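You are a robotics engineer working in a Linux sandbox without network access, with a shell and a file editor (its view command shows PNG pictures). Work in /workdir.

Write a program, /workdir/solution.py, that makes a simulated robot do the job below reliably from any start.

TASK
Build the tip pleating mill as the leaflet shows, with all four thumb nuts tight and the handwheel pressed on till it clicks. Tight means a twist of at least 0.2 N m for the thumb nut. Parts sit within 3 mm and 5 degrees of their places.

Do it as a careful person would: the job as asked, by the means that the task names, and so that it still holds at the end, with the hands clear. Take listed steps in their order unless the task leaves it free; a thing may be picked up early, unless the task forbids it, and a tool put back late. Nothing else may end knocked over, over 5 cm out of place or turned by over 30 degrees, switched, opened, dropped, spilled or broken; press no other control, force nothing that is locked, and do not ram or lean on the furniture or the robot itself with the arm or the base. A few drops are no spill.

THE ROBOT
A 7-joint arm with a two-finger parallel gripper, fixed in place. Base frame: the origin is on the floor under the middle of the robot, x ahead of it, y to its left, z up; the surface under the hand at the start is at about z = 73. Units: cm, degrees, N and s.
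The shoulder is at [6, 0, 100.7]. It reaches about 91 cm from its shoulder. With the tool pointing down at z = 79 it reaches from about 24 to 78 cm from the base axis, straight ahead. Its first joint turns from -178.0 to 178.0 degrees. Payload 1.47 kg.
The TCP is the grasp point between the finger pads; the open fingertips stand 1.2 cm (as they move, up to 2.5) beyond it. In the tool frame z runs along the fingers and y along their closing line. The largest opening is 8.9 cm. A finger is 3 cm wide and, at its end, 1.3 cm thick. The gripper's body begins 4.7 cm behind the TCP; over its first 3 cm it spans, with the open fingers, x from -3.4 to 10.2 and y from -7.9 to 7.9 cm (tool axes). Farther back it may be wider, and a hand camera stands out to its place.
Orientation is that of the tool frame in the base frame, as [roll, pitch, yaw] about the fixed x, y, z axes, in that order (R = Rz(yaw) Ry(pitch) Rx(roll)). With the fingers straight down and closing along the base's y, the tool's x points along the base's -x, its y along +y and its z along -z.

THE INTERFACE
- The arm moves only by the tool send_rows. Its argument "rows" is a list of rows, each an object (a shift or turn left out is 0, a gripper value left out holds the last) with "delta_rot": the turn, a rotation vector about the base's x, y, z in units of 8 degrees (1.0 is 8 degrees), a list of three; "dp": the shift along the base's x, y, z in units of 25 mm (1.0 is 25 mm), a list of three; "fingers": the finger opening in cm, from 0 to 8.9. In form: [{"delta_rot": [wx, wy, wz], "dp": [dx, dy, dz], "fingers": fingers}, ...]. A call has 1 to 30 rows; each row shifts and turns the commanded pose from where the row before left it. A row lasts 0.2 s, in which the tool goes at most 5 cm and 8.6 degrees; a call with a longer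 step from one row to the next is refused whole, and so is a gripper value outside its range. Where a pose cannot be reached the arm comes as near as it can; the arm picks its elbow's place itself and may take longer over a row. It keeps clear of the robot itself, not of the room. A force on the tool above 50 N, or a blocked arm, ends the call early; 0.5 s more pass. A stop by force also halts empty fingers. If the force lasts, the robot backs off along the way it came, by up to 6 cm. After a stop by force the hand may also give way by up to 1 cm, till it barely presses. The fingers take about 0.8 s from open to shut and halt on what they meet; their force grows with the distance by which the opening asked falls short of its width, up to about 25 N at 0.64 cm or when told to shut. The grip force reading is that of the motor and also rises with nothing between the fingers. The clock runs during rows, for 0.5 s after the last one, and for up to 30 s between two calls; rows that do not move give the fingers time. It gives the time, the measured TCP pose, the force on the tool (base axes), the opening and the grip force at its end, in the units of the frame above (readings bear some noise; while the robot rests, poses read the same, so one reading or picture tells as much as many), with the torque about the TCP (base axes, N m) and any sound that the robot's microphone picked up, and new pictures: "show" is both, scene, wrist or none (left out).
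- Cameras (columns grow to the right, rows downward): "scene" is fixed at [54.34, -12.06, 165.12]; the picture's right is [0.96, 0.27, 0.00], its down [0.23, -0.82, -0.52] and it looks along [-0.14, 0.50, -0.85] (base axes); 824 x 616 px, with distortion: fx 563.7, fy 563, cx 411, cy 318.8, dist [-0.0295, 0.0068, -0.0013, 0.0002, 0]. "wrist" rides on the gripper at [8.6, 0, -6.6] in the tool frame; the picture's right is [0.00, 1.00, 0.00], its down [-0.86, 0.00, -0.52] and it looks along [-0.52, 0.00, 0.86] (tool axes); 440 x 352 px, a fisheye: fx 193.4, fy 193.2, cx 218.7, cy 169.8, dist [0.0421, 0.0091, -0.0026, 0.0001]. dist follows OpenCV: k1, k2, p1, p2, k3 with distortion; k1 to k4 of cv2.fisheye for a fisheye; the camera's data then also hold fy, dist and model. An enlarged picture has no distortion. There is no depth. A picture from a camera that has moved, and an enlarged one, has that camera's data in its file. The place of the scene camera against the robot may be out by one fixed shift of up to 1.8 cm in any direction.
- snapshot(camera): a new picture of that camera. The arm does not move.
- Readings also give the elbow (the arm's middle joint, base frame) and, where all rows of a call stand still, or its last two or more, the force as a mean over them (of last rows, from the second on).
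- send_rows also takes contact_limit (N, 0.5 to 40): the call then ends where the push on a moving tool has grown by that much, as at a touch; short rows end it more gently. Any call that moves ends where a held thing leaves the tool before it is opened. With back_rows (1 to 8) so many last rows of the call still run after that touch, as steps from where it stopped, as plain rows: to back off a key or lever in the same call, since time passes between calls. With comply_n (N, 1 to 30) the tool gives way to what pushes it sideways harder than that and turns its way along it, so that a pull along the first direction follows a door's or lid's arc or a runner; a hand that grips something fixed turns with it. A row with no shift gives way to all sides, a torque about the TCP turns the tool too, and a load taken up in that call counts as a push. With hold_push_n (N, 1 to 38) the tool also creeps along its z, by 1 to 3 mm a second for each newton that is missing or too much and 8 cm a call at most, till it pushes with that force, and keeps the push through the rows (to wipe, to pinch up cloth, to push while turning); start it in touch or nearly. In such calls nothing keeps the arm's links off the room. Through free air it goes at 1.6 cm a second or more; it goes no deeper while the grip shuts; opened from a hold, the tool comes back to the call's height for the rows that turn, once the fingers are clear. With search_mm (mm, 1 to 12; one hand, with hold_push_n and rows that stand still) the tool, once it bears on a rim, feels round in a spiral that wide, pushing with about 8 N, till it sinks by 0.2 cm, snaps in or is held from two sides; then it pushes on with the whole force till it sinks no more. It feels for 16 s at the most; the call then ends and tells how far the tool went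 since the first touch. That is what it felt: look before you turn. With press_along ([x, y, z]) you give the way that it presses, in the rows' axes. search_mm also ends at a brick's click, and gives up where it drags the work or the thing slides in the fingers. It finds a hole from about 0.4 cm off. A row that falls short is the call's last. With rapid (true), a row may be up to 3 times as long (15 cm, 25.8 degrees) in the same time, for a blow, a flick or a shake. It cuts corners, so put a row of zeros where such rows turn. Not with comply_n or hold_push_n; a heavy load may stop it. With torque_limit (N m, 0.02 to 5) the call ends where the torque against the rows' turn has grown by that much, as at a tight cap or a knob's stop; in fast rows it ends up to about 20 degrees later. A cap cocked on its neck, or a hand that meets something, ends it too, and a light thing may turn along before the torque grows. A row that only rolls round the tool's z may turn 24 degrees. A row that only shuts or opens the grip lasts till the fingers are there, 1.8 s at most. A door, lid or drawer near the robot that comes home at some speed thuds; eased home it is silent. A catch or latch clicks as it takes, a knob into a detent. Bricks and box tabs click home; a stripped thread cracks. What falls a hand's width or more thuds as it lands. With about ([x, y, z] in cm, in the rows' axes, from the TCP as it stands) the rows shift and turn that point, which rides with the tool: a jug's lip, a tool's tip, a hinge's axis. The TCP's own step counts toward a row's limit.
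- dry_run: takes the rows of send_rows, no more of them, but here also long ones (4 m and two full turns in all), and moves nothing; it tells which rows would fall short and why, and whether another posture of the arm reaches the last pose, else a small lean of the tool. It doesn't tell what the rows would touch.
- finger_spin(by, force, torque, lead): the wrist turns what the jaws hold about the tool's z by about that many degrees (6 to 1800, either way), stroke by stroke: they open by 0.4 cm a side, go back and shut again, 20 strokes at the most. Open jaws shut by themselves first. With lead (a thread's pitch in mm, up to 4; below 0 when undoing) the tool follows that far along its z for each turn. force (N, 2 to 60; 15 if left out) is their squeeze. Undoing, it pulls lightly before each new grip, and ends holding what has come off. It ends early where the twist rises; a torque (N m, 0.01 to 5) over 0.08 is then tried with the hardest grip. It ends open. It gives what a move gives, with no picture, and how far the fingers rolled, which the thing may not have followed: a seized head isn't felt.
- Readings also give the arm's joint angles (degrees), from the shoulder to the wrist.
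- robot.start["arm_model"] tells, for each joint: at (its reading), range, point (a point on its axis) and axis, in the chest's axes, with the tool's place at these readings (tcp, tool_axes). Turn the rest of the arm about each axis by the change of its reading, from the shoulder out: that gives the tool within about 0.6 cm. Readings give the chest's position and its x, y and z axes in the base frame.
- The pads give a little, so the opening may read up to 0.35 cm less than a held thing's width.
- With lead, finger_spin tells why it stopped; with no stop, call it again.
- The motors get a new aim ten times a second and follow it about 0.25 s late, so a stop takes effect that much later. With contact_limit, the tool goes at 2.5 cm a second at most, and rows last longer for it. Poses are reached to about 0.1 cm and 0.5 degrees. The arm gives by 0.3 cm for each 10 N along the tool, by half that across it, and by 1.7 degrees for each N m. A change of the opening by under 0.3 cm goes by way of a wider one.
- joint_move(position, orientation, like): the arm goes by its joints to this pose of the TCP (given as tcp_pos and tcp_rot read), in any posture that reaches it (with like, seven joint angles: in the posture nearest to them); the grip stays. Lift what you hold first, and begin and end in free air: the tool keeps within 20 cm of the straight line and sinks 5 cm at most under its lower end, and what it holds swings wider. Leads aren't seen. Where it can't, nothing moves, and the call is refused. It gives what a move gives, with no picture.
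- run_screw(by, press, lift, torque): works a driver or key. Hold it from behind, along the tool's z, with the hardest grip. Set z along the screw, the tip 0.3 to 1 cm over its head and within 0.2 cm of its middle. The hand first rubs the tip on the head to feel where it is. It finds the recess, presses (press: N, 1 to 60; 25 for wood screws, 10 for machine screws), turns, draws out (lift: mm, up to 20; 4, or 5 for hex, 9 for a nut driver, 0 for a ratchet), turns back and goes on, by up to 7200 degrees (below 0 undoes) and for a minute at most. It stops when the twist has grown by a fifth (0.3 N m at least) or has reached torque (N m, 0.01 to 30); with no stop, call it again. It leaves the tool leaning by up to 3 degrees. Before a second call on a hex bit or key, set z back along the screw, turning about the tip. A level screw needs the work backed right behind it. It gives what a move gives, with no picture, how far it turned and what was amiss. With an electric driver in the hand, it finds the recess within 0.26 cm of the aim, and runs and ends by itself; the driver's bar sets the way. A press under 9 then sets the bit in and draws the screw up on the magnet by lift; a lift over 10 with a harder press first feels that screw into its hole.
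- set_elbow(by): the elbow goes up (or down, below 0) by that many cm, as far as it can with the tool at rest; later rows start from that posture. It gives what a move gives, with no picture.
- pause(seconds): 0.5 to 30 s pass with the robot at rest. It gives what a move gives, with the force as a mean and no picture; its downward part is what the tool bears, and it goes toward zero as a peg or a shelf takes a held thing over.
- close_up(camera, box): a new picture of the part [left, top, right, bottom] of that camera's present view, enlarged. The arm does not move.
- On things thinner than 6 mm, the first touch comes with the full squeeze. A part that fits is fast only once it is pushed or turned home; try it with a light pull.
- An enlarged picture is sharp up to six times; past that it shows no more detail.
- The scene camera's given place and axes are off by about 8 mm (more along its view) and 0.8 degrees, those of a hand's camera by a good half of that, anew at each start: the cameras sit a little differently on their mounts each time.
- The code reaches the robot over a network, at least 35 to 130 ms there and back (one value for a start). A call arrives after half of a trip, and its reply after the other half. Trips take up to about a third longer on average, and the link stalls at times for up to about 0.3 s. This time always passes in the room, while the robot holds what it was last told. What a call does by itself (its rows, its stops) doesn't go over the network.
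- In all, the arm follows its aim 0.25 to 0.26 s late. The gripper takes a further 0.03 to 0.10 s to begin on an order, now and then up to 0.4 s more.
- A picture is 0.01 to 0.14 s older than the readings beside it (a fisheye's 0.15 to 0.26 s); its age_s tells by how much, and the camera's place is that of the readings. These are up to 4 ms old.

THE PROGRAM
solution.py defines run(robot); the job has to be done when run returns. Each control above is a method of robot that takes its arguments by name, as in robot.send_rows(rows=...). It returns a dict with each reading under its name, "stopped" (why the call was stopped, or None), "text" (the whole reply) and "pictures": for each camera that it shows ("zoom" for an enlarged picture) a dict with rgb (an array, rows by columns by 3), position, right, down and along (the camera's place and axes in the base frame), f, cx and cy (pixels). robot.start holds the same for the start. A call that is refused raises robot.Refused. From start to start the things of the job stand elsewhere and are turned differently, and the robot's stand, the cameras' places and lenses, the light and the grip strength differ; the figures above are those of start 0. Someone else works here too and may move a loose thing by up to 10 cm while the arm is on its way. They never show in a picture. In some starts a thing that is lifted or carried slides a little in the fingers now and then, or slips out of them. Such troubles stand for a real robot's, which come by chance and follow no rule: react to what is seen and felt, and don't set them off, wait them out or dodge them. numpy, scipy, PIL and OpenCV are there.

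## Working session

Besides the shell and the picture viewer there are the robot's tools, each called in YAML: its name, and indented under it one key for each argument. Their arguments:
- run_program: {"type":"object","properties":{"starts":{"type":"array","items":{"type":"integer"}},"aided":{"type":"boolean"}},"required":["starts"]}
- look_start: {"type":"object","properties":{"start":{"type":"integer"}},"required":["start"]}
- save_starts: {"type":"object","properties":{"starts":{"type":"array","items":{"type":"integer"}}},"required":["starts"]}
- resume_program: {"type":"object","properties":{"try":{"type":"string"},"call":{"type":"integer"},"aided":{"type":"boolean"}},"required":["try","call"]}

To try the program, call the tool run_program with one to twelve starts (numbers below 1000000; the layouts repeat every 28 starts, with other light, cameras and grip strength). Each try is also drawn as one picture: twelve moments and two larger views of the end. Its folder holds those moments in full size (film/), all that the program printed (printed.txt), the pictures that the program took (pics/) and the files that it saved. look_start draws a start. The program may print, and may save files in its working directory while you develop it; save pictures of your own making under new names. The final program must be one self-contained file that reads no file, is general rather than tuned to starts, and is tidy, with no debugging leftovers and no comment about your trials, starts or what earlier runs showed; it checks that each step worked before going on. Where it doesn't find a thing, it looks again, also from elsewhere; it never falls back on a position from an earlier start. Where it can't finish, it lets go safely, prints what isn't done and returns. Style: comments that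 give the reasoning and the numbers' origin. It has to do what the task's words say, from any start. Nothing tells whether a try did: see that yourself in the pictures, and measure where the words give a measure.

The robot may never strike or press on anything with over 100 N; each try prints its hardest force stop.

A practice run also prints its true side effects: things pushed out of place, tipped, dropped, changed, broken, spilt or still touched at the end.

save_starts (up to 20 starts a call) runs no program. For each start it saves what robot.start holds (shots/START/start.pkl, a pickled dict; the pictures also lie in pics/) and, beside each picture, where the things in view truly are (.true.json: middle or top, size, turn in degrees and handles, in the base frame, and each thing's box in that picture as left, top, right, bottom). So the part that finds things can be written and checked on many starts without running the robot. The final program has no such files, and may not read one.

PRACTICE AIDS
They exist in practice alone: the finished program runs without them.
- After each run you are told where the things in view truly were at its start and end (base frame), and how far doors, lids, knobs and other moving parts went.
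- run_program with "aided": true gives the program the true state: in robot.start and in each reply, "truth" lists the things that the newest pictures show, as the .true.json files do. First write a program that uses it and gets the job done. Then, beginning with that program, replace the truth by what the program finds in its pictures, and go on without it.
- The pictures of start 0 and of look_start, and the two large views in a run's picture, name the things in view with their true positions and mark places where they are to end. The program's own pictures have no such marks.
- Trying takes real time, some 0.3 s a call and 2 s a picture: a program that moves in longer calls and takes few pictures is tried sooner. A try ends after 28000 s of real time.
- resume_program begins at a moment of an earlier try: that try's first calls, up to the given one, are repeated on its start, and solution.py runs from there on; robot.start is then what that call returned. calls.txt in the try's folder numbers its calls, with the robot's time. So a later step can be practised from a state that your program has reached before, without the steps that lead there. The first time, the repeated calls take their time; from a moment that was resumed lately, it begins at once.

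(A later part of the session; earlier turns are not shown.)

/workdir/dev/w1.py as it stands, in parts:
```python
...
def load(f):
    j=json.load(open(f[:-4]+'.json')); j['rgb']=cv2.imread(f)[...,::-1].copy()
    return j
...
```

```bash
cd /workdir && cat src/70_job.py dev/hooks.py
```

```text
# ----------------------------------------------------------------------------
# The job
# ----------------------------------------------------------------------------
class Slipped(Exception):
    """The part has left the fingers."""


class Job:
    TOUCH = 5.0             # N; the force reading's noise is 0.5 N
    TWIST = 0.3             # N m; the task asks for 0.2 at least
    SEATED = 0.3            # cm; a part that has missed its seat stays 0.5 cm short or more
    THREAD = 0.55           # cm; a loose nut rests this far above its block

    def __init__(self, robot):
        self.robot, self.arm = robot, Arm(robot)
        self.lookout = Lookout(self.arm)
        self.bench = None
        self.part = self.width = None       # the held part and its width between the pads
        self.in_hand = self.bias = None     # its pose in the tool's axes; what a picture's fit is off by
        self.steps_done = 0

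    def run(self):
        self.lookout.begin()
        self.bench = self.lookout.bench
        for kind, at in STEPS:
            self.install(kind, self.bench.base @ pose(at))
            self.steps_done += 1

    def install(self, kind, goal):
        """Bring one part of a kind to its place, whatever comes between."""
        for _ in range(12):
            part = self.choose(kind, goal)
            plan = self.approach(part, goal)
            try:
                if plan is None or not self.take(part, plan):
                    continue
                if not plan.final:
                    self.put_down(plan.goal)
                    part.set_aside += 1
                elif not self.put_in(plan.goal):
                    self.put_down(part.T)
                elif self.finish(part, plan.goal):
                    return
            except Slipped:
                self.after_slip()
        raise Unfinished(f"a {kind.name} would not go into its place")

    def choose(self, kind, goal):
        """Of the parts of a kind that are left, the one that was already handled, else the nearest."""
        left = [p for p in self.bench.parts if p.kind is kind and not p.placed]
        if any(p.T is None for p in left):
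            self.lookout.seek(left, 3)
            self.lookout.seek(left, enough=any)
        left = [p for p in left if p.T is not None]
        if not left:
            raise Unfinished(f"a {kind.name} is not to be found")
        return min(left, key=lambda p: (not (p.fell or p.set_aside), np.linalg.norm(p.middle - goal[:3, 3])))

    # ---- taking a part up

    def approach(self, part, goal):
        """Hover 7 cm short of a grasp that was planned on a fresh, close look.  None if the part has gone."""
        arm = self.arm
        plan = Planner(arm, self.bench, part).plan(goal)
        for _ in range(3):
            if plan is None:
                # Seen from nearer by, there may be a way after all.
                self.lookout.look_down_on(part.middle)
            else:
                hover = arm.drawn_in(plan.pick @ pose(-7 * EZ), 0.3)
                if not self.lookout.go(hover, fingers=min(plan.width + PICK_PLAY, WIDEST)):
                    return None
            if not self.lookout.examine(part):
                return None
            old, plan = plan, Planner(arm, self.bench, part).plan(goal)
            if old and plan and old.width == plan.width and angle_apart(old.pick, plan.pick) < 20 \
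                    and np.linalg.norm(old.pick[:3, 3] - plan.pick[:3, 3]) < 2.5:
                return plan
        return None

    def take(self, part, plan):
        """Grip the part and lift it by 2 cm.  False, with the hand drawn back, if that didn't work."""
        arm = self.arm
        hover = arm.drawn_in(plan.pick @ pose(-6.5 * EZ), 0.3)
        way_in = [arm.drawn_in(T, 0.2) for T in arm.straight(hover, plan.pick, 0.5)]
        arm.follow(arm.straight(arm.aim, hover) + way_in, rest=1, contact_limit=self.TOUCH)
        # The pads give, so the opening reads up to 0.35 cm short.
        if arm.is_at(plan.pick) and -0.4 < arm.grip(0) - plan.width < 0.3:
            middle = apply(inverse(arm.tool), plan.pick[:3, 3])
            # The fingers centre the part and square it up; along their pads it stays where it was.
            self.in_hand = pose(middle * [1, 0, 1]) @ inverse(plan.pick) @ part.T
            self.part, self.width, part.held = part, plan.width, True
            self.note_hold()
            # The heaviest part weighs 4 N; what takes 15 N to lift is caught on something.
            if not self.move_held(arm.straight(arm.aim, arm.drawn_in(shifted(arm.aim, 2 * EZ), 0.2), 0.5), contact_limit=15):
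                return True
            self.part, part.held = None, False
        arm.grip(min(plan.width + PICK_PLAY, WIDEST))
        arm.move(hover)
        part.doubt = 1.0
        return False

    # ---- carrying it

    def seen_in_hand(self, expected):
        """The held part's pose in the tool's axes as a picture shows it; None if it can't be made out."""
        arm, shape = self.arm, self.part.shape
        view = arm.look_at(apply(arm.tool @ expected, shape.corners), 15)
        if view is None:
            return None
        tool = view.tool
        slides, pivot = [slide(tool[:3, i]) for i in range(3)], swing(tool[:3, 1], apply(tool, (0, 0, 1.5)))
        near = fit([view], shape, tool @ expected, 0.15, lambda _: slides)
        down = unit(-EZ + tool[2, 1] * tool[:3, 1])      # the way that its weight draws it between the pads
        starts = [shifted(moved(tool @ expected, [pivot], [np.radians(a)]), d * down)
                  for d in (0, 0.4, 0.8, 1.2) for a in (0, -7, 7, -15, 15)] + [pose(x * tool[:3, 0]) @ tool @ expected for x in (-0.6, 0.6)]
        far = max((fit([view], shape, T, 0.25, lambda _: slides + [pivot]) for T in starts), key=lambda f: f[1])
        # More freedom always fits a little better; only a clear gain counts.
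        T, support = far if far[1] > near[1] + 0.04 else near
        return inverse(tool) @ T if support > 0.3 else None

    def note_hold(self):
        """Take a picture's fit of the fresh grip as the mark for later ones.  One picture tells a thing's
        distance only to 0.2 cm, so a smaller difference is the fit's; a larger one is the part's."""
        seen = self.seen_in_hand(self.in_hand)
        if seen is not None and self.part.shape.apart(seen, self.in_hand) > 0.35:
            self.in_hand = seen
        self.bias = np.eye(4) if seen is None else inverse(self.in_hand) @ seen

    def check_hold(self):
        """Look whether the part has slid in the fingers, and go on from where it is now."""
        seen = self.seen_in_hand(self.in_hand @ self.bias)
        if seen is not None and self.part.shape.apart(seen, self.in_hand @ self.bias) > 0.25:
            self.in_hand = seen @ inverse(self.bias)

    def move_held(self, poses, **options):
        stopped = self.arm.follow(poses, **options)
        self.feel_grip()
        return stopped

    def feel_grip(self):
        if self.arm.opening < self.width - 0.45:
            raise Slipped

    def tool_for(self, T):
        """The tool's pose that gives the held part the pose T."""
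        return T @ inverse(self.in_hand)

    def bring(self, T, step=3.5, **options):
        """Take the held part straight to a pose.  Returns why the arm stopped on the way, or None."""
        return self.move_held(self.arm.straight(self.arm.aim, self.tool_for(T), step), **options)

    def carry(self, T):
        """Take the held part to a pose over everything, and see how it lies in the fingers there."""
        arm, load = self.arm, apply(self.in_hand, self.part.shape.skin(1.0))
        self.move_held(way_over(arm, self.bench, arm.drawn_in(self.tool_for(T), 0.3), load), rest=2)
        self.check_hold()

    def let_go(self):
        """Open a little, and note where the part was left."""
        arm, part = self.arm, self.part
        part.T, part.doubt, part.held, self.part = arm.tool @ self.in_hand, 0.3, False, None
        arm.grip(min(self.width + RELEASE_PLAY, WIDEST))

    def draw_back(self):
        arm = self.arm
        arm.follow([arm.drawn_in(T, 0.2) for T in arm.straight(arm.aim, arm.aim @ pose(-7 * EZ), 1.5)], rest=2)

    def after_slip(self):
        part, self.part = self.part, None
        part.T = self.arm.tool @ self.in_hand
        part.lose()
        part.last_seen[2], part.fell, part.set_aside = self.bench.height, True, 0

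    def put_down(self, T):
        """Set the held part on the bench at a pose, to be taken up anew."""
        part = self.part
        self.carry(shifted(T, 2.5 * EZ))
        self.bring(shifted(T, 1.5 * EZ))
        self.bring(shifted(T, -0.5 * EZ), 0.25, contact_limit=self.TOUCH)
        self.let_go()
        part.T, part.doubt = part.kind.settled(part.T, self.bench.level(part.middle)), 1.0
        self.draw_back()

    # ---- putting it in

    def put_in(self, goal):
        """Fit the held part at its goal.  False, with the part lifted out again, if it won't go."""
        kind, mill = self.part.kind, self.bench.base
        over_studs = self.bench.height + STUD_TOP + 1.0 - apply(goal, kind.shape.corners)[:, 2].min()
        # The handwheel comes down 0.8 cm off the shaft's end, wherever the roller's play has left that.
        outward = mill[:3, 0] * (SHAFT_END + 1.0 - apply(inverse(mill), goal[:3, 3])[0]) * (kind is WHEEL)
        entry = shifted(goal, over_studs * EZ + outward)
        self.carry(entry)
        for _ in range(3):
            self.bring(entry, rest=1)
            if kind is WHEEL:
                seated = self.press_on(goal, outward)
            else:
                seated = self.push(shifted(goal, self.THREAD * EZ * (kind is NUT)))
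            if seated:
                return True
            self.move_held(self.arm.straight(self.arm.aim, shifted(self.arm.aim, (entry - self.arm.aim @ self.in_hand)[2, 3] * EZ), 1.0),
                           rest=2, contact_limit=20)
            self.check_hold()
        return False

    def short_of(self, T, way):
        return (self.tool_for(T)[:3, 3] - self.arm.tool[:3, 3]) @ way

    def push(self, T):
        """Lower the part till it bears at the pose T.  False if it stays higher.

        The holes have 0.05 cm of play, about what the arm and the camera are good for.  Where the part
        rubs on a stud, the hand yields to the sideways force; where it stands on a rim, it feels for the hole.
        """
        arm, short, felt = self.arm, np.inf, False
        for force in (6, 8, 11, 14, 17, 20):
            before = short
            self.bring(shifted(T, -0.25 * EZ), 0.3, contact_limit=force)
            short = self.short_of(T, -EZ)
            if short < 0.15:
                break
            if short < before - 0.1:
                arm.wait()
                T = shifted(T, 0.015 * arm.force * [1, 1, 0])
            elif short < self.SEATED or felt:
                break
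            else:
                arm.feel_for_hole(-EZ, 8)
                self.feel_grip()
                T, felt = shifted(T, (arm.tool - self.tool_for(T))[:3, 3] * [1, 1, 0]), True
        return short < self.SEATED

    def press_on(self, goal, outward):
        """Lower the handwheel beside the shaft and press it on till it clicks."""
        arm, way = self.arm, -unit(outward)
        if self.bring(shifted(goal, outward), 0.5, rest=2, contact_limit=self.TOUCH):
            return False
        clicked = False
        for force in (6, 12, 18, 25):
            self.bring(shifted(goal, way * (0.3 + force / 20)), 0.2, contact_limit=force)
            clicked = arm.heard("snap") or arm.heard("click")
            if not clicked and self.short_of(goal, way) > 0.9:
                arm.feel_for_hole(way, 8)
                self.feel_grip()
                clicked = arm.heard("snap") or arm.heard("click")
                off = (arm.tool - self.tool_for(goal))[:3, 3]
                goal = shifted(goal, off - (off @ way) * way)
            if clicked or self.short_of(goal, way) > 0.9:
                break
        # The press has pushed the roller to the end of its play; it is brought back to the middle.
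        self.bring(goal if clicked else shifted(goal, outward), 0.1 if clicked else 0.4, rest=1, contact_limit=self.TOUCH if clicked else 15)
        return clicked

    def finish(self, part, goal):
        """Leave the part in its place, a nut run down tight, and look at it.  False if it has to be done again."""
        self.let_go()
        fast = part.kind is not NUT or self.tighten(goal)
        self.draw_back()
        part.T = goal
        part.placed = self.lookout.confirm(part) and fast
        return part.placed

    def tighten(self, goal):
        """Run the nut down till the twist rises.  Before each spell the open hand is set upright over the stud."""
        arm = self.arm
        lowest = goal[2, 3] + 0.3 + tip_length(self.width)      # the fingertips keep 0.3 cm off the block
        height = lowest + self.THREAD
        for _ in range(7):
            arm.move(pose((*goal[:2, 3], max(height, lowest)), pointing_down(bearing(arm.tool[:3, 0]))), 0.2, rest=1)
            arm.spin_fingers(by=720, force=15, torque=self.TWIST, lead=1.0)       # the thread's pitch is 1 mm
            height = arm.tool[2, 3]
            if "torque asked" in (arm.reply["stopped"] or ""):
                return True
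            if arm.reply["stopped"]:
                arm.grip(self.width + RELEASE_PLAY)
        return False

    def withdraw(self):
        """Set down what is still held, and take the hand well clear of everything."""
        arm = self.arm
        if self.part:
            with contextlib.suppress(Slipped):
                self.put_down(self.part.T)
        q = arm.unfold(arm.aim)
        arm.move(arm.drawn_in(shifted(arm.aim, max(0, BENCH_HEIGHT + 30 - arm.aim[2, 3]) * EZ)), contact_limit=15)
        arm.follow(arm.line(arm.aim, arm.fold([q[0], 36, 8, 0, 0, np.clip(q[5], -90, 90)])))


def run(robot):
    job = Job(robot)
    try:
        job.run()
    except (Unfinished, robot.Refused) as reason:
        print(f"Not done: {reason}. Still to fit:", ", ".join(kind.name for kind, _ in STEPS[job.steps_done:]))
    job.withdraw()

# ================= development hooks (not part of the final program) =================
import time as _time, traceback as _tb, pickle as _pk, re as _re
np.set_printoptions(precision=2, suppress=True, linewidth=200)
_S = dict(n=0, truth=None, job=None, fits=[])
_LOG = open('log.txt', 'w')
def _say(*a):
    j = _S['job']
    print('[%d %.0fs]' % (_S['n'], j.arm.reply['time'] if j else 0), *a, file=_LOG, flush=True)
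def _loud(*a):
    _say('!!', *a); _S.setdefault('loud', []).append(' '.join(str(x) for x in ('[%d]' % _S['n'],) + a))
class _Spy:
    def __init__(s, r): s._r, s.start = r, r.start; s.Refused = r.Refused
    def __getattr__(s, k):
        f = getattr(s._r, k)
        def g(**kw):
            _S['n'] += 1
            r = f(**kw)
            if r.get('truth'): _S['truth'] = r['truth']
            t = r.get('text', '')
            odd = [l[:110] for l in t.split('\n') if l and not _re.match('chest|elbow|joint|tcp_|time|contact_f|ft_t|opening|finger_f|mean f', l)]
            if odd and k not in ('snapshot', 'close_up'):
                _say('   ', k, odd, 'F', r.get('contact_force'), 'o', r.get('opening'))
            return r
        return g
def _mill(T):
    j = _S['job']; b = j.lookout.bench
    return apply(inverse(b.base), T[:3, 3]) if b else T[:3, 3]
def _wrap(cls, name, after=None, before=None):
    f = getattr(cls, name) if isinstance(cls, type) else globals()[name]
    def g(*a, **k):
        pre = before(*a, **k) if before else None
        r = f(*a, **k)
        if after: after(r, pre, *a, **k)
        return r
    if isinstance(cls, type): setattr(cls, name, g)
    else: globals()[name] = g
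_NAMES = {'brown bearing block': 'brown block', 'white bearing block': 'white block', 'blue bearing block': 'blue block'}
def _true(kind, T):
    t = _S['truth']
    if not t: return ''
    t = t if isinstance(t, list) else t.get('things', t)
    if isinstance(t, dict): t = [x for v in t.values() for x in (v if isinstance(v, list) else v.get('things', []))]
    c = [x for x in t if _NAMES.get(x['name'], x['name']) == kind.name]
    if not c: return 'true:unseen'
    m = apply(T, kind.shape.mid); x = min(c, key=lambda x: np.linalg.norm(x['centre'] - m))
    return 'true-est %s tilt %s' % (x['centre'] - m, x['tilt'])
_wrap(None, 'fit', lambda r, p, *a, **k: _S['fits'].append(r))
_wrap(None, 'calibrate', lambda r, p, *a: _say('calib base', r[0][:3, 3], '%.2f' % bearing(r[0][:, 0]), 'mount', r[1][:3, 3], turn_vector(r[1][:3, :3]), 'sup %.2f' % r[2]))
def _sv(r, pre, b, view, fixed_camera=False):
    ch = []
    for p, T in zip(b.parts, pre[0]):
        if T is None and p.T is not None: ch.append('+%s%s' % (p.kind.name[:5], _mill(p.T).round(0)[:2]))
        elif T is not None and p.T is None: ch.append('-%s%s' % (p.kind.name[:5], _mill(T).round(0)[:2]))
        elif T is not None and np.linalg.norm(apply(T, p.shape.mid) - p.middle) > 1.5: ch.append('%s%s>%s' % (p.kind.name[:5], _mill(T).round(0)[:2], _mill(p.T).round(0)[:2]))
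    miss = [p.kind.name for p in b.parts if p.T is None]
    if len(ch) > 8: ch = [len(ch)]
    if ch or miss: (_say if len(ch) == 1 and not isinstance(ch[0], str) and not miss else _loud)('survey', 'scene' if fixed_camera else 'wrist', *ch, 'missing', miss if miss else '-', '%.1fs' % (_time.process_time() - pre[1]))
_wrap(Bench, 'survey', _sv, lambda b, *a, **k: ([p.T for p in b.parts], _time.process_time()))
def _pl(r, t, P, goal):
    if r is None: return _loud('NO PLAN', P.kind.name, _mill(P.part.T))
    _say('plan', P.kind.name, _mill(P.part.T).round(1), 'direct' if r.final else 'aside%s' % _mill(r.goal).round(0), 'w%.1f lean %.0f spin %.0f slack %.1f cost %.1f (%.1fs)' % (r.width, angle_between(r.pick[:3, 2], -EZ), P.arm.spin(r.pick), P.arm.slack(r.pick), r.cost, _time.process_time() - t))
_wrap(Planner, 'plan', _pl, lambda *a: _time.process_time())
_wrap(Lookout, 'examine', lambda r, T, L, p: (_say if r else _loud)('examine', p.kind.name, r, *(('sup %.2f' % _S['bf'][-1][1], 'rest %d tilt %.0f' % p.kind.nearest_rest(p.T), 'moved', p.middle - apply(T, p.shape.mid), _true(p.kind, p.T)) if r else ())), lambda L, p: p.T)
_wrap(Lookout, 'go', lambda r, _, L, T, **k: r or _loud('GO FAILED', _mill(L.arm.tool), _mill(T), L.arm.reply['joint angles']))
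_wrap(Job, 'take', lambda r, _, J, p, pl: (_say if r else _loud)('take', p.kind.name, r, 'o', J.arm.opening, 'J7 %.0f/%.0f' % (J.arm.reply['joint angles'][6], -J.arm.spin(J.arm.tool)), 'off', apply(inverse(J.arm.tool), pl.pick[:3, 3])))
def _sih(r, pre, J, exp):
    m = J.part.shape.mid; f = _S['fits']; far = max(f[1:], key=lambda f: f[1]) if len(f) > 1 else (None, 0)
    _S['sih'] = 'sup %.2f/%.2f' % (f[0][1] if f else 0, far[1]) + ('' if r is None else ' d %s rot %.1f' % (apply(r, m) - apply(exp, m), turn_vector(r[:3, :3] @ exp[:3, :3].T)[1]))
    if r is None: _loud('HOLD UNSEEN', J.part.kind.name, _S['sih'])
_wrap(Job, 'seen_in_hand', _sih, lambda *a: _S['fits'].clear())
def _ch(name):
    def f(r, pre, J):
        slid = J.in_hand is not pre
        (_loud if slid else _say)(name, J.part.kind.name, 'SLID' if slid else '', _S['sih'], _true(J.part.kind, J.arm.tool @ J.in_hand))
    return f
_wrap(Job, 'check_hold', _ch('hold'), lambda J: J.in_hand)
_wrap(Job, 'note_hold', _ch('grip'), lambda J: J.in_hand)
_wrap(Job, 'push', lambda r, _, J, T: (_say if r else _loud)('push', J.part.kind.name, r, 'short %.2f' % J.short_of(T, -EZ), 'F', J.arm.force))
_wrap(Job, 'press_on', lambda r, _, J, *a: (_say if r else _loud)('press', r, _mill(J.arm.tool @ J.in_hand)))
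_wrap(Job, 'tighten', lambda r, _, J, g: r or _loud('NOT TIGHT'))
_wrap(Arm, 'feel_for_hole', lambda r, _, A, *a: _loud('felt', _S['job'].part.kind.name, [l[-22:] for l in A.reply['text'].split('\n') if 'since' in l], (A.reply['stopped'] or '')[:40]))
_wrap(Job, 'after_slip', None, lambda J: _loud('SLIP', J.part.kind.name, _mill(J.arm.tool), 'o', J.arm.opening))
#, lambda r, g, L, p: (_say if r and len(_S['fits']) == 1 else _loud)('confirm', p.kind.name, r, len(_S['fits']), 'sup %.2f' % _S['fits'][-1][1], L.bench.base[:3, :3].T @ (_S['fits'][-1][0][:3, 3] - g[:3, 3]), _true(p.kind, g)), lambda L, p: (_S['fits'].clear(), p.T)[1])
_S['bf'] = []
_wrap(None, 'best_fit', lambda r, p, *a, **k: _S['bf'].append(r))
_wrap(Lookout, 'confirm', lambda r, g, L, p: (_say if r and len(_S['bf']) == 1 else _loud)('confirm', p.kind.name, r, len(_S['bf']), 'sup %.2f' % _S['bf'][-1][1], L.bench.base[:3, :3].T @ (_S['bf'][-1][0][:3, 3] - g[:3, 3]), _true(p.kind, g)), lambda L, p: (_S['bf'].clear(), p.T)[1])
_wrap(Arm, 'raise_elbow', lambda r, pre, A: A.reply is pre or _say('elbow', pre['elbow'], '>', A.reply['elbow'], A.reply['joint angles'], A.reply['time'] - pre['time']), lambda A: A.reply)
_DROP = @DROP@
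if _DROP:
    _carry = Job.carry
    def carry(self, T):
        rng = _S.setdefault('rng', np.random.default_rng(int(abs(self.bench.base[0, 3] * 1e4))))
        arm = self.arm
        if not self.part.fell and rng.random() < _DROP:
            poses = way_over(arm, self.bench, arm.drawn_in(self.tool_for(T), 0.3), apply(self.in_hand, self.part.shape.skin(1.0)))
            n = int(rng.integers(2, len(poses) + 1))
            arm.follow(poses[:n]); arm.grip(min(self.width + 1.0, 8.9)); arm.wait(1.0); arm.grip(0)
            raise Slipped
        return _carry(self, T)
    Job.carry = carry
    Job.tighten = lambda self, goal: True
    _conf = Lookout.confirm
    Lookout.confirm = lambda self, part: part.kind is NUT or _conf(self, part)
    def _as(r, pre, J):
        k, m = pre; t = _S['truth']
        J.robot.snapshot(camera='scene'); t = _S['truth']
        c = [x for x in (t if isinstance(t, list) else [x for v in t.values() for x in v]) if _NAMES.get(x['name'], x['name']) == k.name]
        _say('  TRUE', [(_mill(pose(x['centre'])).round(1).tolist(), x['tilt']) for x in c])
    _wrap(Job, 'after_slip', _as, lambda J: (J.part.kind, J.arm.tool))
_wrap(Job, '__init__', lambda r, _, J, robot: _S.update(job=J))
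_run = run
def run(robot):
    t = _time.time()
    try: _run(_Spy(robot))
    except Exception:
        _loud(_tb.format_exc()[-700:])
    print('\n'.join(l[:120] if 'line' not in l else l for l in _S.get('loud', [])[-8:]))
    print('steps', _S['job'].steps_done, 'calls', _S['n'], 'real %.0f cpu %.0f' % (_time.time() - t, _time.process_time()))
```

```bash
cd /workdir && for s in 2 7; do echo == $s; grep -n "confirm\|elbow\|GO FAILED" runs/016_start$s/log.txt | cut -c1-260 | head -30; done
```

```text
== 2
5:[14 36s]     set_elbow ['out of reach, approached as far as the arm can: row 1'] F [0.3, 0.5, -0.1] o 3.08
6:[14 37s] elbow [22.38, -9.11, 124.08] > [20.78, -3.01, 126.19] [-23.8, 22.2, 37.5, 117.3, -18.7, 46.4, 7.2] 1.2000000000000028
14:[28 60s] confirm brown block True 1 sup 0.74 [-0.02 -0.01 -0.11] true-est [ 0.09  0.02 -0.05] tilt 0
46:[84 160s] confirm brown block True 1 sup 0.73 [-0.   -0.   -0.12] true-est [ 0.07  0.01 -0.05] tilt 0
61:[109 204s] !! GO FAILED [-26.84   5.2   29.59] [-26.72   5.33  29.91] [30.1, 21.8, -7.9, 79.0, 2.9, 79.3, 66.7]
65:[114 215s] !! GO FAILED [ 1.75 10.58 30.21] [ 1.76 10.55 29.91] [9.8, 23.7, -19.5, 76.4, 7.7, 81.3, 63.8]
70:[121 228s] !! GO FAILED [-37.01   4.29  27.86] [-37.23   4.    27.81] [37.3, 13.1, -5.1, 101.7, 3.0, 42.7, 66.0]
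75:[129 252s] !! GO FAILED [27.08  5.28 30.  ] [26.83  5.42 29.91] [-9.7, 31.1, -30.4, 68.1, 15.4, 84.7, -76.7]
77:[131 256s] !! GO FAILED [-2.09 11.02 29.84] [-1.7  10.71 29.91] [14.5, 24.3, -20.8, 76.3, 8.3, 80.8, -72.7]
== 7
23:[41 83s]     set_elbow ['out of reach, approached as far as the arm can: row 1'] F [1.0, 0.1, 0.3] o 8.91
24:[41 84s] elbow [0.6, 23.32, 118.7] > [6.45, 21.21, 121.27] [-86.2, -36.4, 157.5, 94.7, 35.6, 52.6, 83.1] 1.2000000000000028
39:[68 134s] confirm brown block True 1 sup 0.68 [ 0.04 -0.02 -0.14] true-est [ 0.   -0.07 -0.05] tilt 0
41:[70 138s]     set_elbow ['out of reach, approached as far as the arm can: row 1'] F [0.5, 0.2, 0.5] o 3.08
42:[70 140s] elbow [11.81, -17.29, 124.1] > [4.23, -4.59, 130.04] [-131.6, 18.8, 160.3, 159.7, -10.3, 38.7, -93.4] 1.5999999999999943
50:[84 164s] confirm brown block True 1 sup 0.72 [-0.01 -0.08 -0.13] true-est [-0.08 -0.01 -0.05] tilt 0
58:[98 191s] confirm steel roller True 1 sup 0.55 [-0.03 -0.04 -0.01] true-est [ 0.   -0.05  0.  ] tilt 90
83:[139 263s] confirm white block True 1 sup 0.76 [ 0.03 -0.01 -0.06] true-est [0.   0.03 0.  ] tilt 0
92:[153 288s] confirm white block True 1 sup 0.79 [ 0.02 -0.03 -0.06] true-est [ 0.02 -0.01  0.  ] tilt 0
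116:[194 367s]     set_elbow ['out of reach, approached as far as the arm can: row 1'] F [0.3, 1.6, 0.4] o 8.85
117:[194 369s] elbow [13.36, -7.98, 128.31] > [6.44, -5.16, 129.95] [-100.6, 19.1, 161.6, 124.8, -6.3, 73.3, 73.3] 1.6000000000000227
129:[215 409s]     set_elbow ['out of reach, approached as far as the arm can: row 1'] F [0.3, -1.2, 0.1] o 8.85
130:[215 410s] elbow [11.01, -10.75, 128.08] > [8.12, -6.46, 129.63] [-104.3, 18.8, 132.8, 119.2, -14.2, 74.3, -55.5] 1.099999999999966
```

```bash
cd /workdir && cut -c1-220 runs/016_start2/log.txt | sed -n 40,85p; echo; cut -c1-220 runs/016_start7/log.txt | sed -n 90,135p
```

```text
[72 137s] plan brown block [-19.5   8.6   0. ] direct w1.8 lean 0 spin 13 slack 13.5 cost 3.4 (0.1s)
[75 143s] grip brown block  sup 0.63/0.63 d [-0.06 -0.02  0.06] rot -0.0 true-est [ 0.03 -0.01  0.05] tilt 0
[76 145s] take brown block True o 1.81 J7 -12/-13 off [ 0.11 -0.    1.96]
[78 148s] hold brown block  sup 0.69/0.69 d [ 0.01  0.   -0.01] rot 0.0 true-est [-0.03  0.02  0.05] tilt 0
[81 156s]     send_rows ['stopped in row 1: the force on the tool changed by as much as was asked; the commanded pose now lies on the ro'] F [0.6, -0.6, -0.4] o 1.81
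[81 157s] push brown block True short -0.00 F [ 0.6 -0.6 -0.4]
[84 160s] confirm brown block True 1 sup 0.73 [-0.   -0.   -0.12] true-est [ 0.07  0.01 -0.05] tilt 0
[84 160s] plan steel roller [17.   7.8  2.2] direct w3.0 lean 0 spin -70 slack 13.3 cost 1.8 (0.3s)
[87 165s] examine steel roller True sup 0.64 rest 0 tilt 0 moved [ 0.07  0.06 -0.04] true-est [-0.01  0.01  0.09] tilt 90
[87 165s] plan steel roller [17.   7.9  2.2] direct w3.0 lean 0 spin -70 slack 13.3 cost 1.5 (0.3s)
[90 172s] grip steel roller  sup 0.58/0.61 d [-0.04  0.01 -0.06] rot 0.0 true-est [0.  0.  0.1] tilt 90
[91 174s] take steel roller True o 2.92 J7 60/70 off [ 0.03 -0.09  1.93]
[95 180s] !! SLIP steel roller [ 0.01  0.1  15.31] o 0.01
[96 180s]   TRUE [([1.4, 0.0, 5.1], 90)]
[98 183s] !! survey wrist missing ['steel roller'] 0.8s
[99 183s] !! survey scene missing ['steel roller'] 0.6s
[101 188s] !! survey wrist missing ['steel roller'] 0.7s
[103 192s] !! survey wrist missing ['steel roller'] 0.7s
[105 196s] !! survey wrist missing ['steel roller'] 0.7s
[106 196s] !! survey scene missing ['steel roller'] 0.7s
[108 200s] !! survey wrist missing ['steel roller'] 0.7s
[109 204s] !! GO FAILED [-26.84   5.2   29.59] [-26.72   5.33  29.91] [30.1, 21.8, -7.9, 79.0, 2.9, 79.3, 66.7]
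[110 204s] !! survey wrist missing ['steel roller'] 0.8s
[112 210s] !! survey wrist missing ['steel roller'] 0.9s
[113 210s] !! survey scene missing ['steel roller'] 0.7s
[114 215s] !! GO FAILED [ 1.75 10.58 30.21] [ 1.76 10.55 29.91] [9.8, 23.7, -19.5, 76.4, 7.7, 81.3, 63.8]
[115 215s] !! survey wrist missing ['steel roller'] 0.7s
[117 218s] !! survey wrist missing ['steel roller'] 1.0s
[119 222s] !! survey wrist missing ['steel roller'] 0.8s
[120 222s] !! survey scene missing ['steel roller'] 1.0s
[121 228s] !! GO FAILED [-37.01   4.29  27.86] [-37.23   4.    27.81] [37.3, 13.1, -5.1, 101.7, 3.0, 42.7, 66.0]
[122 228s] !! survey wrist missing ['steel roller'] 0.9s
[124 235s] !! survey wrist missing ['steel roller'] 1.1s
[127 246s] !! survey wrist missing ['steel roller'] 1.1s
[128 246s] !! survey scene missing ['steel roller'] 0.8s
[129 252s] !! GO FAILED [27.08  5.28 30.  ] [26.83  5.42 29.91] [-9.7, 31.1, -30.4, 68.1, 15.4, 84.7, -76.7]
[130 252s] !! survey wrist missing ['steel roller'] 0.6s
[131 256s] !! GO FAILED [-2.09 11.02 29.84] [-1.7  10.71 29.91] [14.5, 24.3, -20.8, 76.3, 8.3, 80.8, -72.7]
[132 256s] !! survey wrist missing ['steel roller'] 1.0s
[134 260s] !! survey wrist missing ['steel roller'] 1.0s
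[135 260s] !! survey scene missing ['steel roller'] 0.9s
[137 265s] !! survey wrist missing ['steel roller'] 0.8s
[139 270s] !! survey wrist missing ['steel roller'] 1.1s
[141 277s] !! survey wrist missing ['steel roller'] 0.8s
[142 277s] !! survey scene missing ['steel roller'] 0.9s

[150 279s]     send_rows ['stopped in row 26: the force on the tool changed by as much as was asked; the commanded pose now lies on the r'] F [0.5, 0.2, -0.2] o 1.8
[150 285s] push white block True short -0.03 F [ 0.5  0.2 -0.2]
[153 288s] confirm white block True 1 sup 0.79 [ 0.02 -0.03 -0.06] true-est [ 0.02 -0.01  0.  ] tilt 0
[153 288s] plan brass roller [24.6 12.6  2.2] direct w3.0 lean 0 spin 111 slack 8.4 cost 1.8 (0.3s)
[156 293s] examine brass roller True sup 0.54 rest 0 tilt 0 moved [ 0.24 -0.03 -0.02] true-est [ 0.03 -0.06  0.07] tilt 90
[156 293s] plan brass roller [24.7 12.8  2.2] direct w3.0 lean 0 spin 112 slack 8.2 cost 1.4 (0.3s)
[159 299s] grip brass roller  sup 0.49/0.51 d [-0.01 -0.02  0.04] rot 0.0 true-est [ 0.02 -0.06  0.07] tilt 90
[160 301s] take brass roller True o 2.94 J7 -129/-112 off [-0.02 -0.01  2.02]
[164 308s] !! SLIP brass roller [-0.03 -0.01 17.9 ] o 0.02
[165 308s]   TRUE [([0.0, -0.0, 8.1], 90)]
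[167 310s] !! survey wrist missing ['brass roller'] 0.4s
[168 310s] !! survey scene missing ['brass roller'] 0.2s
[170 315s] !! survey wrist +brass[ 0. -3.] missing - 0.6s
[170 315s] !! NO PLAN brass roller [ 0.05 -2.6   2.7 ]
[173 332s] !! examine brass roller False
[175 334s] !! survey wrist missing ['brass roller'] 0.5s
[176 334s] !! survey scene missing ['brass roller'] 0.2s
[178 339s] !! survey wrist missing ['brass roller'] 0.5s
[180 345s] !! survey wrist missing ['brass roller'] 0.3s
[182 348s] !! survey wrist missing ['brass roller'] 0.5s
[183 348s] !! survey scene missing ['brass roller'] 0.2s
[185 352s] !! survey wrist missing ['brass roller'] 0.4s
[187 356s] !! survey wrist missing ['brass roller'] 0.3s
[189 361s] !! survey wrist missing ['brass roller'] 0.4s
[190 361s] !! survey scene missing ['brass roller'] 0.3s
[192 364s] !! survey wrist missing ['brass roller'] 0.4s
[194 367s]     set_elbow ['out of reach, approached as far as the arm can: row 1'] F [0.3, 1.6, 0.4] o 8.85
[194 369s] elbow [13.36, -7.98, 128.31] > [6.44, -5.16, 129.95] [-100.6, 19.1, 161.6, 124.8, -6.3, 73.3, 73.3] 1.6000000000000227
[195 369s] !! survey wrist missing ['brass roller'] 0.3s
[197 372s] !! survey wrist missing ['brass roller'] 0.4s
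[198 372s] !! survey scene missing ['brass roller'] 0.3s
[200 378s] !! survey wrist missing ['brass roller'] 0.3s
[202 384s] !! survey wrist missing ['brass roller'] 0.3s
[205 394s] !! survey wrist missing ['brass roller'] 0.3s
[206 394s] !! survey scene missing ['brass roller'] 0.3s
[208 399s] !! survey wrist missing ['brass roller'] 0.4s
[210 402s] !! survey wrist missing ['brass roller'] 0.5s
[212 406s] !! survey wrist missing ['brass roller'] 0.4s
[213 406s] !! survey scene missing ['brass roller'] 0.3s
[215 409s]     set_elbow ['out of reach, approached as far as the arm can: row 1'] F [0.3, -1.2, 0.1] o 8.85
[215 410s] elbow [11.01, -10.75, 128.08] > [8.12, -6.46, 129.63] [-104.3, 18.8, 132.8, 119.2, -14.2, 74.3, -55.5] 1.099999999999966
[216 410s] !! survey wrist missing ['brass roller'] 0.5s
[218 415s] !! survey wrist missing ['brass roller'] 0.4s
[220 422s] !! survey wrist missing ['brass roller'] 0.5s
[221 422s] !! survey scene missing ['brass roller'] 0.3s
```

```bash
cd /workdir && for s in 1 2 4 6 7 9; do echo == $s; grep -A3 "SLIP" runs/016_start$s/log.txt | grep -v "^--" | cut -c1-170 | grep -v "missing \['[a-z ]*'\] [0-9.]*s" ; done; grep -h -A1 SLIP runs/011*/log.txt runs/015*/log.txt | cut -c1-200
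```

```text
== 1
[55 111s] !! SLIP steel roller [ 5.59  2.22 18.43] o 0.0
[56 111s]   TRUE [([15.9, -0.8, 1.5], 91)]
[157 293s] !! SLIP blue block [-10.77  -8.03  14.73] o 0.0
[158 293s]   TRUE [([-5.7, -0.0, 9.1], 0), ([-22.6, -41.2, -72.0], 0)]
== 2
[39 78s] !! SLIP brown block [-19.3    9.44   5.92] o 0.04
[40 78s]   TRUE [([-5.6, 0.1, 4.3], 0), ([-22.9, 10.2, 0.7], 180)]
[43 82s] !! survey scene +brown[-23.  10.] missing - 0.9s
[95 180s] !! SLIP steel roller [ 0.01  0.1  15.31] o 0.01
[96 180s]   TRUE [([1.4, 0.0, 5.1], 90)]
== 4
[36 76s] !! SLIP brown block [12.22 -4.63 16.11] o 0.0
[37 76s]   TRUE [([-32.7, 5.5, 0.7], 0), ([12.0, -4.6, 0.7], 0)]
[39 78s] plan brown block [11.9 -4.5  1.5] aside[23. -7.  2.] w1.8 lean 0 spin 87 slack 21.0 cost 47.2 (1.2s)
[69 135s] !! SLIP brown block [-0.68  0.85 17.9 ] o 0.02
[70 135s]   TRUE [([-0.3, 0.3, 2.1], 90), ([-5.6, -0.1, 4.3], 0)]
[73 138s] !! survey scene +brown[0. 0.] missing - 1.2s
== 6
[80 175s] !! SLIP white block [-19.21   4.62   8.3 ] o 0.0
[81 175s]   TRUE [([-19.2, 4.6, 1.5], 0), ([-35.3, -8.4, 1.5], 0)]
[83 178s] !! survey wrist -blue [-34.  12.] -blue [-13.  -0.] -thumb[ -5. -14.] -catch[-20.  -4.] missing ['white block', 'blue block', 'blue block', 'thumb nut', 'catch 
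[84 178s] !! survey scene +white[-20.   5.] +blue [-13.  -0.] +blue [-34.  12.] +thumb[ -5. -14.] +catch[-21.  -4.] missing - 1.2s
[139 283s] !! SLIP blue block [-6.78 -0.   17.7 ] o 0.0
[140 283s]   TRUE [([-34.0, 12.5, 1.0], 0), ([-17.4, 4.5, 1.0], 0)]
[142 285s] !! survey wrist -thumb[ -5. -14.] missing ['blue block', 'thumb nut'] 0.6s
[143 285s] !! survey scene +blue [-18.   4.] +thumb[ -5. -14.] missing - 0.9s
[212 426s] !! SLIP thumb nut [-5.69 -2.82 15.41] o 0.0
[213 426s]   TRUE [([11.6, 19.1, 0.7], 0), ([5.6, 2.9, 11.4], 0), ([-5.2, -8.1, 1.9], 0), ([-5.6, 2.9, 11.4], 0)]
[216 428s] !! survey scene +thumb[-17.   9.] missing - 0.8s
== 7
[23 49s] !! SLIP brown block [-10.21  -4.55  18.  ] o 0.01
[24 49s]   TRUE [([4.2, -15.4, 0.7], 0), ([-13.1, -4.4, 0.9], 90)]
[26 52s] !! survey wrist +brown[-14.  -4.] missing - 1.1s
[26 52s] plan brown block [-13.9  -4.4   0.9] aside[-42.   5.   1.] w1.5 lean 0 spin -9 slack 31.9 cost 35.4 (1.3s)
[109 209s] !! SLIP white block [-9.02 -0.15 17.63] o 0.0
[110 209s]   TRUE [([-28.8, -14.4, 1.5], 0), ([-24.4, 4.1, 0.9], 90)]
[112 212s] !! survey wrist +white[-24.   3.] missing - 1.0s
[112 212s] plan white block [-23.9   2.6   0.9] aside[-25.  -3.   0.] w7.6 lean 15 spin 1 slack 12.5 cost 12.2 (0.5s)
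[164 308s] !! SLIP brass roller [-0.03 -0.01 17.9 ] o 0.02
[165 308s]   TRUE [([0.0, -0.0, 8.1], 90)]
== 9
[37 77s] !! SLIP brown block [ 2.4   0.13 18.03] o 0.0
[38 77s]   TRUE [([-5.6, 0.0, 4.3], 0), ([2.4, 0.1, 1.9], 0)]
[40 79s] !! survey wrist +brown[2. 0.] missing - 1.6s
[40 79s] !! NO PLAN brown block [2.32 0.19 1.2 ]
[79 161s] !! SLIP white block [-24.15  -0.89   5.75] o 0.89
[81 164s] !! survey wrist +white[-24.  -1.] missing - 0.9s
--
[150 290s] !! SLIP blue block [-27.05 -10.55   4.19] o 6.49
[151 292s] !! GO FAILED [-25.98 -11.83  18.58] [-26.03 -11.59  18.37] [-82.7, 23.1, 149.5, 145.5, -14.0, 55.5, -12.9]
--
[40 89s] !! SLIP brown block [-3.27 -1.98 18.14] o 0.0
[41 91s] !! GO FAILED [-3.9  -3.45 18.49] [-3.47 -3.52 18.37] [-65.1, 27.0, 102.8, 130.0, -30.6, 60.2, 17.7]
```

```bash
cd /workdir && cat dev/lib.py dev/w1.py dev/col.py dev/mont.py | cut -c1-200; python - <<'E'
import json
t=json.load(open('shots/1/pics/000_scene.true.json')) if __import__('os').path.exists('shots/1/pics/000_scene.true.json') else None
print(str(t)[:1500])
E
ls shots/1 shots/1/pics; ls runs/016_start6 runs/016_start6/pics | head -30
```

```text
import glob,pickle,sys,json,os
for f in sorted(glob.glob('/workdir/src/*.py')): exec(compile(open(f).read(),f,'exec'))
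sys.path.insert(0,'/workdir/dev')
from mont import mont
np.set_printoptions(precision=3,suppress=True,linewidth=170)
def draw(view,shape,T,col=(0,255,0),im=None,k=2,step=0.15,screens=()):
    if im is None: im=cv2.resize(view.rgb[...,::-1],None,fx=k,fy=k,interpolation=cv2.INTER_CUBIC)
    p,_=shape.edges(apply(inverse(T),view.eye),step)
    p=apply(T,p); p=p[~view.hidden(p,screens)]
    for u in view.project(p):
        if u[0]>-1e3: cv2.circle(im,tuple(int(x) for x in ((u+.5)*k-.5)*16),12,col,-1,cv2.LINE_AA,4)
    return im
SHAPES={k.name:k.shape for k,_ in STEPS}; KINDS={k.name:k for k,_ in STEPS}
import sys; sys.path.insert(0,'/workdir/dev')
from lib import *
def load(f):
    j=json.load(open(f[:-4]+'.json')); j['rgb']=cv2.imread(f)[...,::-1].copy()
    return j
def wview(f,mount=np.eye(4),opening=8.9):
    p=load(f); tool=View(p).given@inverse(CAMERA); v=View(p,mount,(hand_screen(opening),tool)); v.tool=tool; return v
exec(open('/workdir/dev/lib.py').read())
NAMES={'brown bearing block':'brown block','white bearing block':'white block','blue bearing block':'blue block'}
def true_pose(t):
    n=NAMES.get(t['name'],t['name']); c=np.array(t['centre'])
    if n not in SHAPES: return n,None
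    if 'roller' in n: T=flat_pose(*c,t['yaw']-90)
    elif n=='handwheel': T=flat_pose(*c,t['yaw']+90)
    else: T=flat_pose(*c,t['yaw'])
    return n,T@pose(-SHAPES[n].mid)
def sil(v,sh,T):
    m=np.zeros((v.height,v.width),np.uint8)
    for s in sh.all: cv2.fillConvexPoly(m,cv2.convexHull((v.project(apply(T,s.corners()))*16).astype(np.int32)),1,shift=4)
    return m
def scene(i):
    s=pickle.load(open(f'/workdir/shots/{i}/start.pkl','rb')); v=View(s['pictures']['scene'])
    th=[(*true_pose(t),t['box']) for t in json.load(open(f'/workdir/shots/{i}/pics/000_scene.true.json'))['things']]
    th=[t for t in th if t[1] is not None]
    from scipy.optimize import least_squares
    def res(x):
        v.set_mount(pose(x[:3],cv2.Rodrigues(x[3:])[0])); r=[]
        for n,T,b in th:
            px=v.project(apply(T,SHAPES[n].corners)); r+=list((px.min(0)+px.max(0))/2+.5-(np.array(b[:2])+b[2:])/2)
        return np.r_[r,x[:3]*.3]
    o=least_squares(res,np.zeros(6),loss='soft_l1'); res(o.x)
    return v,th,s
if __name__=='__main__':
  D={}
  for i in range(20):
    v,th,s=scene(i); L=np.log(cv2.GaussianBlur(v.rgb.astype('f4'),(0,0),.6)+6)
    F=np.dstack([L[...,0]-L[...,1],L[...,1]-L[...,2],L[...,1]])
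    ring_=[]
    for n,T,b in th:
        if 'block' in n:
            m=sil(v,SHAPES[n],T); ring_.append(F[(cv2.dilate(m,np.ones((31,31)))>0)&(cv2.dilate(m,np.ones((15,15)))==0)])
    wood=np.median(np.vstack(ring_),0); D.setdefault('woodabs',[]).append(wood[None]); D.setdefault('wood',[]).append(np.vstack(ring_)[::20]-wood)
    for n,T,b in th:
        m=cv2.erode(sil(v,SHAPES[n],T),np.ones((3,3)))>0; D.setdefault(n,[]).append(F[m]-wood)
        if n=='steel roller':
            p=apply(T,np.array([[x,y,-1.5] for x in np.arange(8,14,.5) for y in (-2,2.0,2.5)])); px=v.project(p).round().astype(int); px=px[v.inside(px)]; D.setdefault('board',[]).append(F[px[:,1],px[
  for k,x in D.items():
    X=np.vstack(x); print('%-13s'%k,*[np.percentile(X[:,j],[3,15,50,85,97]).round(2) for j in range(3)])
import sys,cv2,numpy as np
def mont(ims,cols,w=None,out=None):
    ims=[cv2.imread(i) if isinstance(i,str) else i for i in ims]
    if w: ims=[cv2.resize(i,(w,int(i.shape[0]*w/i.shape[1])),interpolation=cv2.INTER_AREA if w<i.shape[1] else cv2.INTER_CUBIC) for i in ims]
    H=max(i.shape[0] for i in ims);W=max(i.shape[1] for i in ims)
    rows=(len(ims)+cols-1)//cols
    M=np.zeros((rows*H,cols*W,3),np.uint8)
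    for k,i in enumerate(ims): M[k//cols*H:k//cols*H+i.shape[0],k%cols*W:k%cols*W+i.shape[1]]=i
    cv2.imwrite(out or '/workdir/pics/m.png',M)
if __name__=='__main__': mont(sys.argv[3:],int(sys.argv[1]),int(sys.argv[2]))
{'time_s': 0.0, 'things': [{'name': 'brown bearing block', 'centre': [58.1, 48.0, 73.7], 'size': [1.8, 7.6, 1.5], 'yaw': -137.0, 'tilt': 0, 'foot_top_z': [73.0, 74.5], 'box': [332, 230, 373, 248]}, {'name': 'brown bearing block', 'centre': [50.4, 22.8, 73.7], 'size': [1.8, 7.6, 1.5], 'yaw': -104.0, 'tilt': 0, 'foot_top_z': [73.0, 74.5], 'box': [345, 313, 395, 333]}, {'name': 'white bearing block', 'centre': [61.0, 33.4, 74.5], 'size': [1.8, 7.6, 3.0], 'yaw': 91.0, 'tilt': 0, 'foot_top_z': [73.0, 76.0], 'box': [379, 255, 423, 285]}, {'name': 'white bearing block', 'centre': [44.7, 34.5, 74.5], 'size': [1.8, 7.6, 3.0], 'yaw': -95.0, 'tilt': 0, 'foot_top_z': [73.0, 76.0], 'box': [285, 276, 334, 305]}, {'name': 'blue bearing block', 'centre': [61.8, 23.3, 74.0], 'size': [1.8, 7.6, 2.0], 'yaw': 158.0, 'tilt': 0, 'foot_top_z': [73.0, 75.0], 'box': [425, 284, 440, 320]}, {'name': 'blue bearing block', 'centre': [30.3, 28.7, 74.0], 'size': [1.8, 7.6, 2.0], 'yaw': -30.0, 'tilt': 0, 'foot_top_z': [73.0, 75.0], 'box': [222, 316, 247, 356]}, {'name': 'steel roller', 'centre': [50.8, -11.7, 75.3], 'size': [2.9, 2.9, 16.9], 'yaw': 4.0, 'tilt': 90, 'foot_top_z': [73.7, 76.8], 'box': [448, 418, 533, 514]}, {'name': 'brass roller', 'centre': [56.7, -9.8, 75.3], 'size': [2.9, 2.9, 13.8], 'yaw': 4.0, 'tilt': 90, 'foot_top_z': [73.7, 76.8], 'box': [486, 403, 556, 476]}, {'name': 'feed guide', 'centre': [39.8, -16.9, 74.0], 'size': [5.6, 8.4, 2.1], 'yaw': 38.0, 'tilt': 0, 'foot_top_z': [73.0, 75.
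shots/1:
pics
start.pkl

shots/1/pics:
000_scene.json
000_scene.png
000_scene.true.json
000_wrist.json
000_wrist.png
000_wrist.true.json
runs/016_start6:
calls.txt
film
film.png
log.txt
pics
printed.txt
solution.py

runs/016_start6/pics:
000_scene.json
000_scene.png
000_wrist.json
000_wrist.png
003_wrist.json
003_wrist.png
004_zoom.json
004_zoom.png
007_wrist.json
007_wrist.png
008_zoom.json
008_zoom.png
011_wrist.json
011_wrist.png
012_zoom.json
012_zoom.png
015_wrist.json
015_wrist.png
016_zoom.json
016_zoom.png
```

```bash
cd /workdir && sed -n '/\[212 /,$p' runs/016_start6/log.txt | cut -c1-150 | head -12; ls runs/016_start6/pics | grep png | tail -75 | head -14 | tr '\n' ' '; ls runs/016_start2/pics | grep png | tail -32 | head -8 | tr '\n' ' '; grep -n "" runs/016_start6/calls.txt | sed -n 208,222p | cut -c1-100
```

```text
[212 426s] !! SLIP thumb nut [-5.69 -2.82 15.41] o 0.0
[213 426s]   TRUE [([11.6, 19.1, 0.7], 0), ([5.6, 2.9, 11.4], 0), ([-5.2, -8.1, 1.9], 0), ([-5.6, 2.9, 11.4], 0)]
[215 428s] !! survey wrist missing ['thumb nut'] 0.5s
[216 428s] !! survey scene +thumb[-17.   9.] missing - 0.8s
[216 428s] plan thumb nut [-16.8   8.7   1.3] aside[-17.   9.   0.] w2.6 lean 0 spin -54 slack 11.6 cost 9.3 (0.8s)
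[218 434s] !! survey wrist -thumb[-17.   9.] missing ['thumb nut'] 0.5s
[218 434s] !! examine thumb nut False
[220 438s] !! survey wrist missing ['thumb nut'] 0.5s
[221 438s] !! survey scene +thumb[-15.  13.] missing - 0.8s
[221 438s] plan thumb nut [-15.3  12.8   0. ] direct w2.6 lean 0 spin -45 slack 8.9 cost 0.9 (0.9s)
[223 442s] !! survey wrist -thumb[-15.  13.] missing ['thumb nut'] 0.4s
[223 442s] !! examine thumb nut False
194_zoom.png 197_zoom.png 202_zoom.png 205_wrist.png 206_zoom.png 209_zoom.png 213_zoom.png 219_wrist.png 220_zoom.png 224_zoom.png 227_zoom.png 238_wrist.png 239_zoom.png 242_zoom.png 097_zoom.png 104_zoom.png 107_wrist.png 108_zoom.png 111_zoom.png 118_scene.png 120_wrist.png 121_scene.png 208:208 418.4 s send_rows
209:209 421.6 s send_rows
210:210 422.8 s send_rows
211:211 424.4 s pause
212:212 425.7 s send_rows
213:213 425.8 s snapshot
214:214 427.9 s send_rows
215:215 428.1 s snapshot
216:216 428.7 s snapshot
217:217 434.4 s send_rows
218:218 434.6 s snapshot
219:219 437.5 s send_rows
220:220 437.6 s snapshot
221:221 438.3 s snapshot
222:222 442.5 s send_rows
```

```bash
cd /workdir && ls runs/016_start6/pics | grep png | tail -60 | tr '\n' ' '; ls runs/016_start2/pics | grep png | tail -30 | tr '\n' ' '
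```

```text
251_wrist.png 252_scene.png 254_wrist.png 256_wrist.png 257_scene.png 259_wrist.png 261_wrist.png 262_scene.png 264_wrist.png 266_wrist.png 267_scene.png 269_wrist.png 271_wrist.png 273_wrist.png 274_zoom.png 279_wrist.png 282_wrist.png 284_wrist.png 286_wrist.png 287_scene.png 289_wrist.png 290_zoom.png 293_zoom.png 296_zoom.png 307_wrist.png 308_scene.png 310_wrist.png 312_wrist.png 313_scene.png 315_wrist.png 317_wrist.png 318_scene.png 320_wrist.png 322_wrist.png 323_scene.png 325_wrist.png 327_wrist.png 328_scene.png 330_wrist.png 332_wrist.png 333_scene.png 335_wrist.png 337_wrist.png 338_scene.png 340_wrist.png 342_wrist.png 343_scene.png 345_wrist.png 347_wrist.png 348_scene.png 350_wrist.png 352_wrist.png 353_scene.png 355_wrist.png 357_wrist.png 358_scene.png 360_wrist.png 362_wrist.png 363_scene.png 365_wrist.png 107_wrist.png 108_zoom.png 111_zoom.png 118_scene.png 120_wrist.png 121_scene.png 123_wrist.png 125_wrist.png 128_wrist.png 129_scene.png 131_wrist.png 133_wrist.png 136_wrist.png 137_scene.png 139_wrist.png 141_wrist.png 143_wrist.png 145_scene.png 147_wrist.png 150_wrist.png 153_wrist.png 154_scene.png 156_wrist.png 158_wrist.png 160_wrist.png 161_scene.png 163_wrist.png 165_wrist.png 168_wrist.png 169_scene.png 
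```

```bash
cd /workdir && R=runs/016_start6/pics; Q=runs/016_start2/pics; python dev/mont.py 3 520 $R/251_wrist.png $R/254_wrist.png $R/256_wrist.png $Q/120_wrist.png $Q/123_wrist.png $R/252_scene.png
```

```text
(no output)
```

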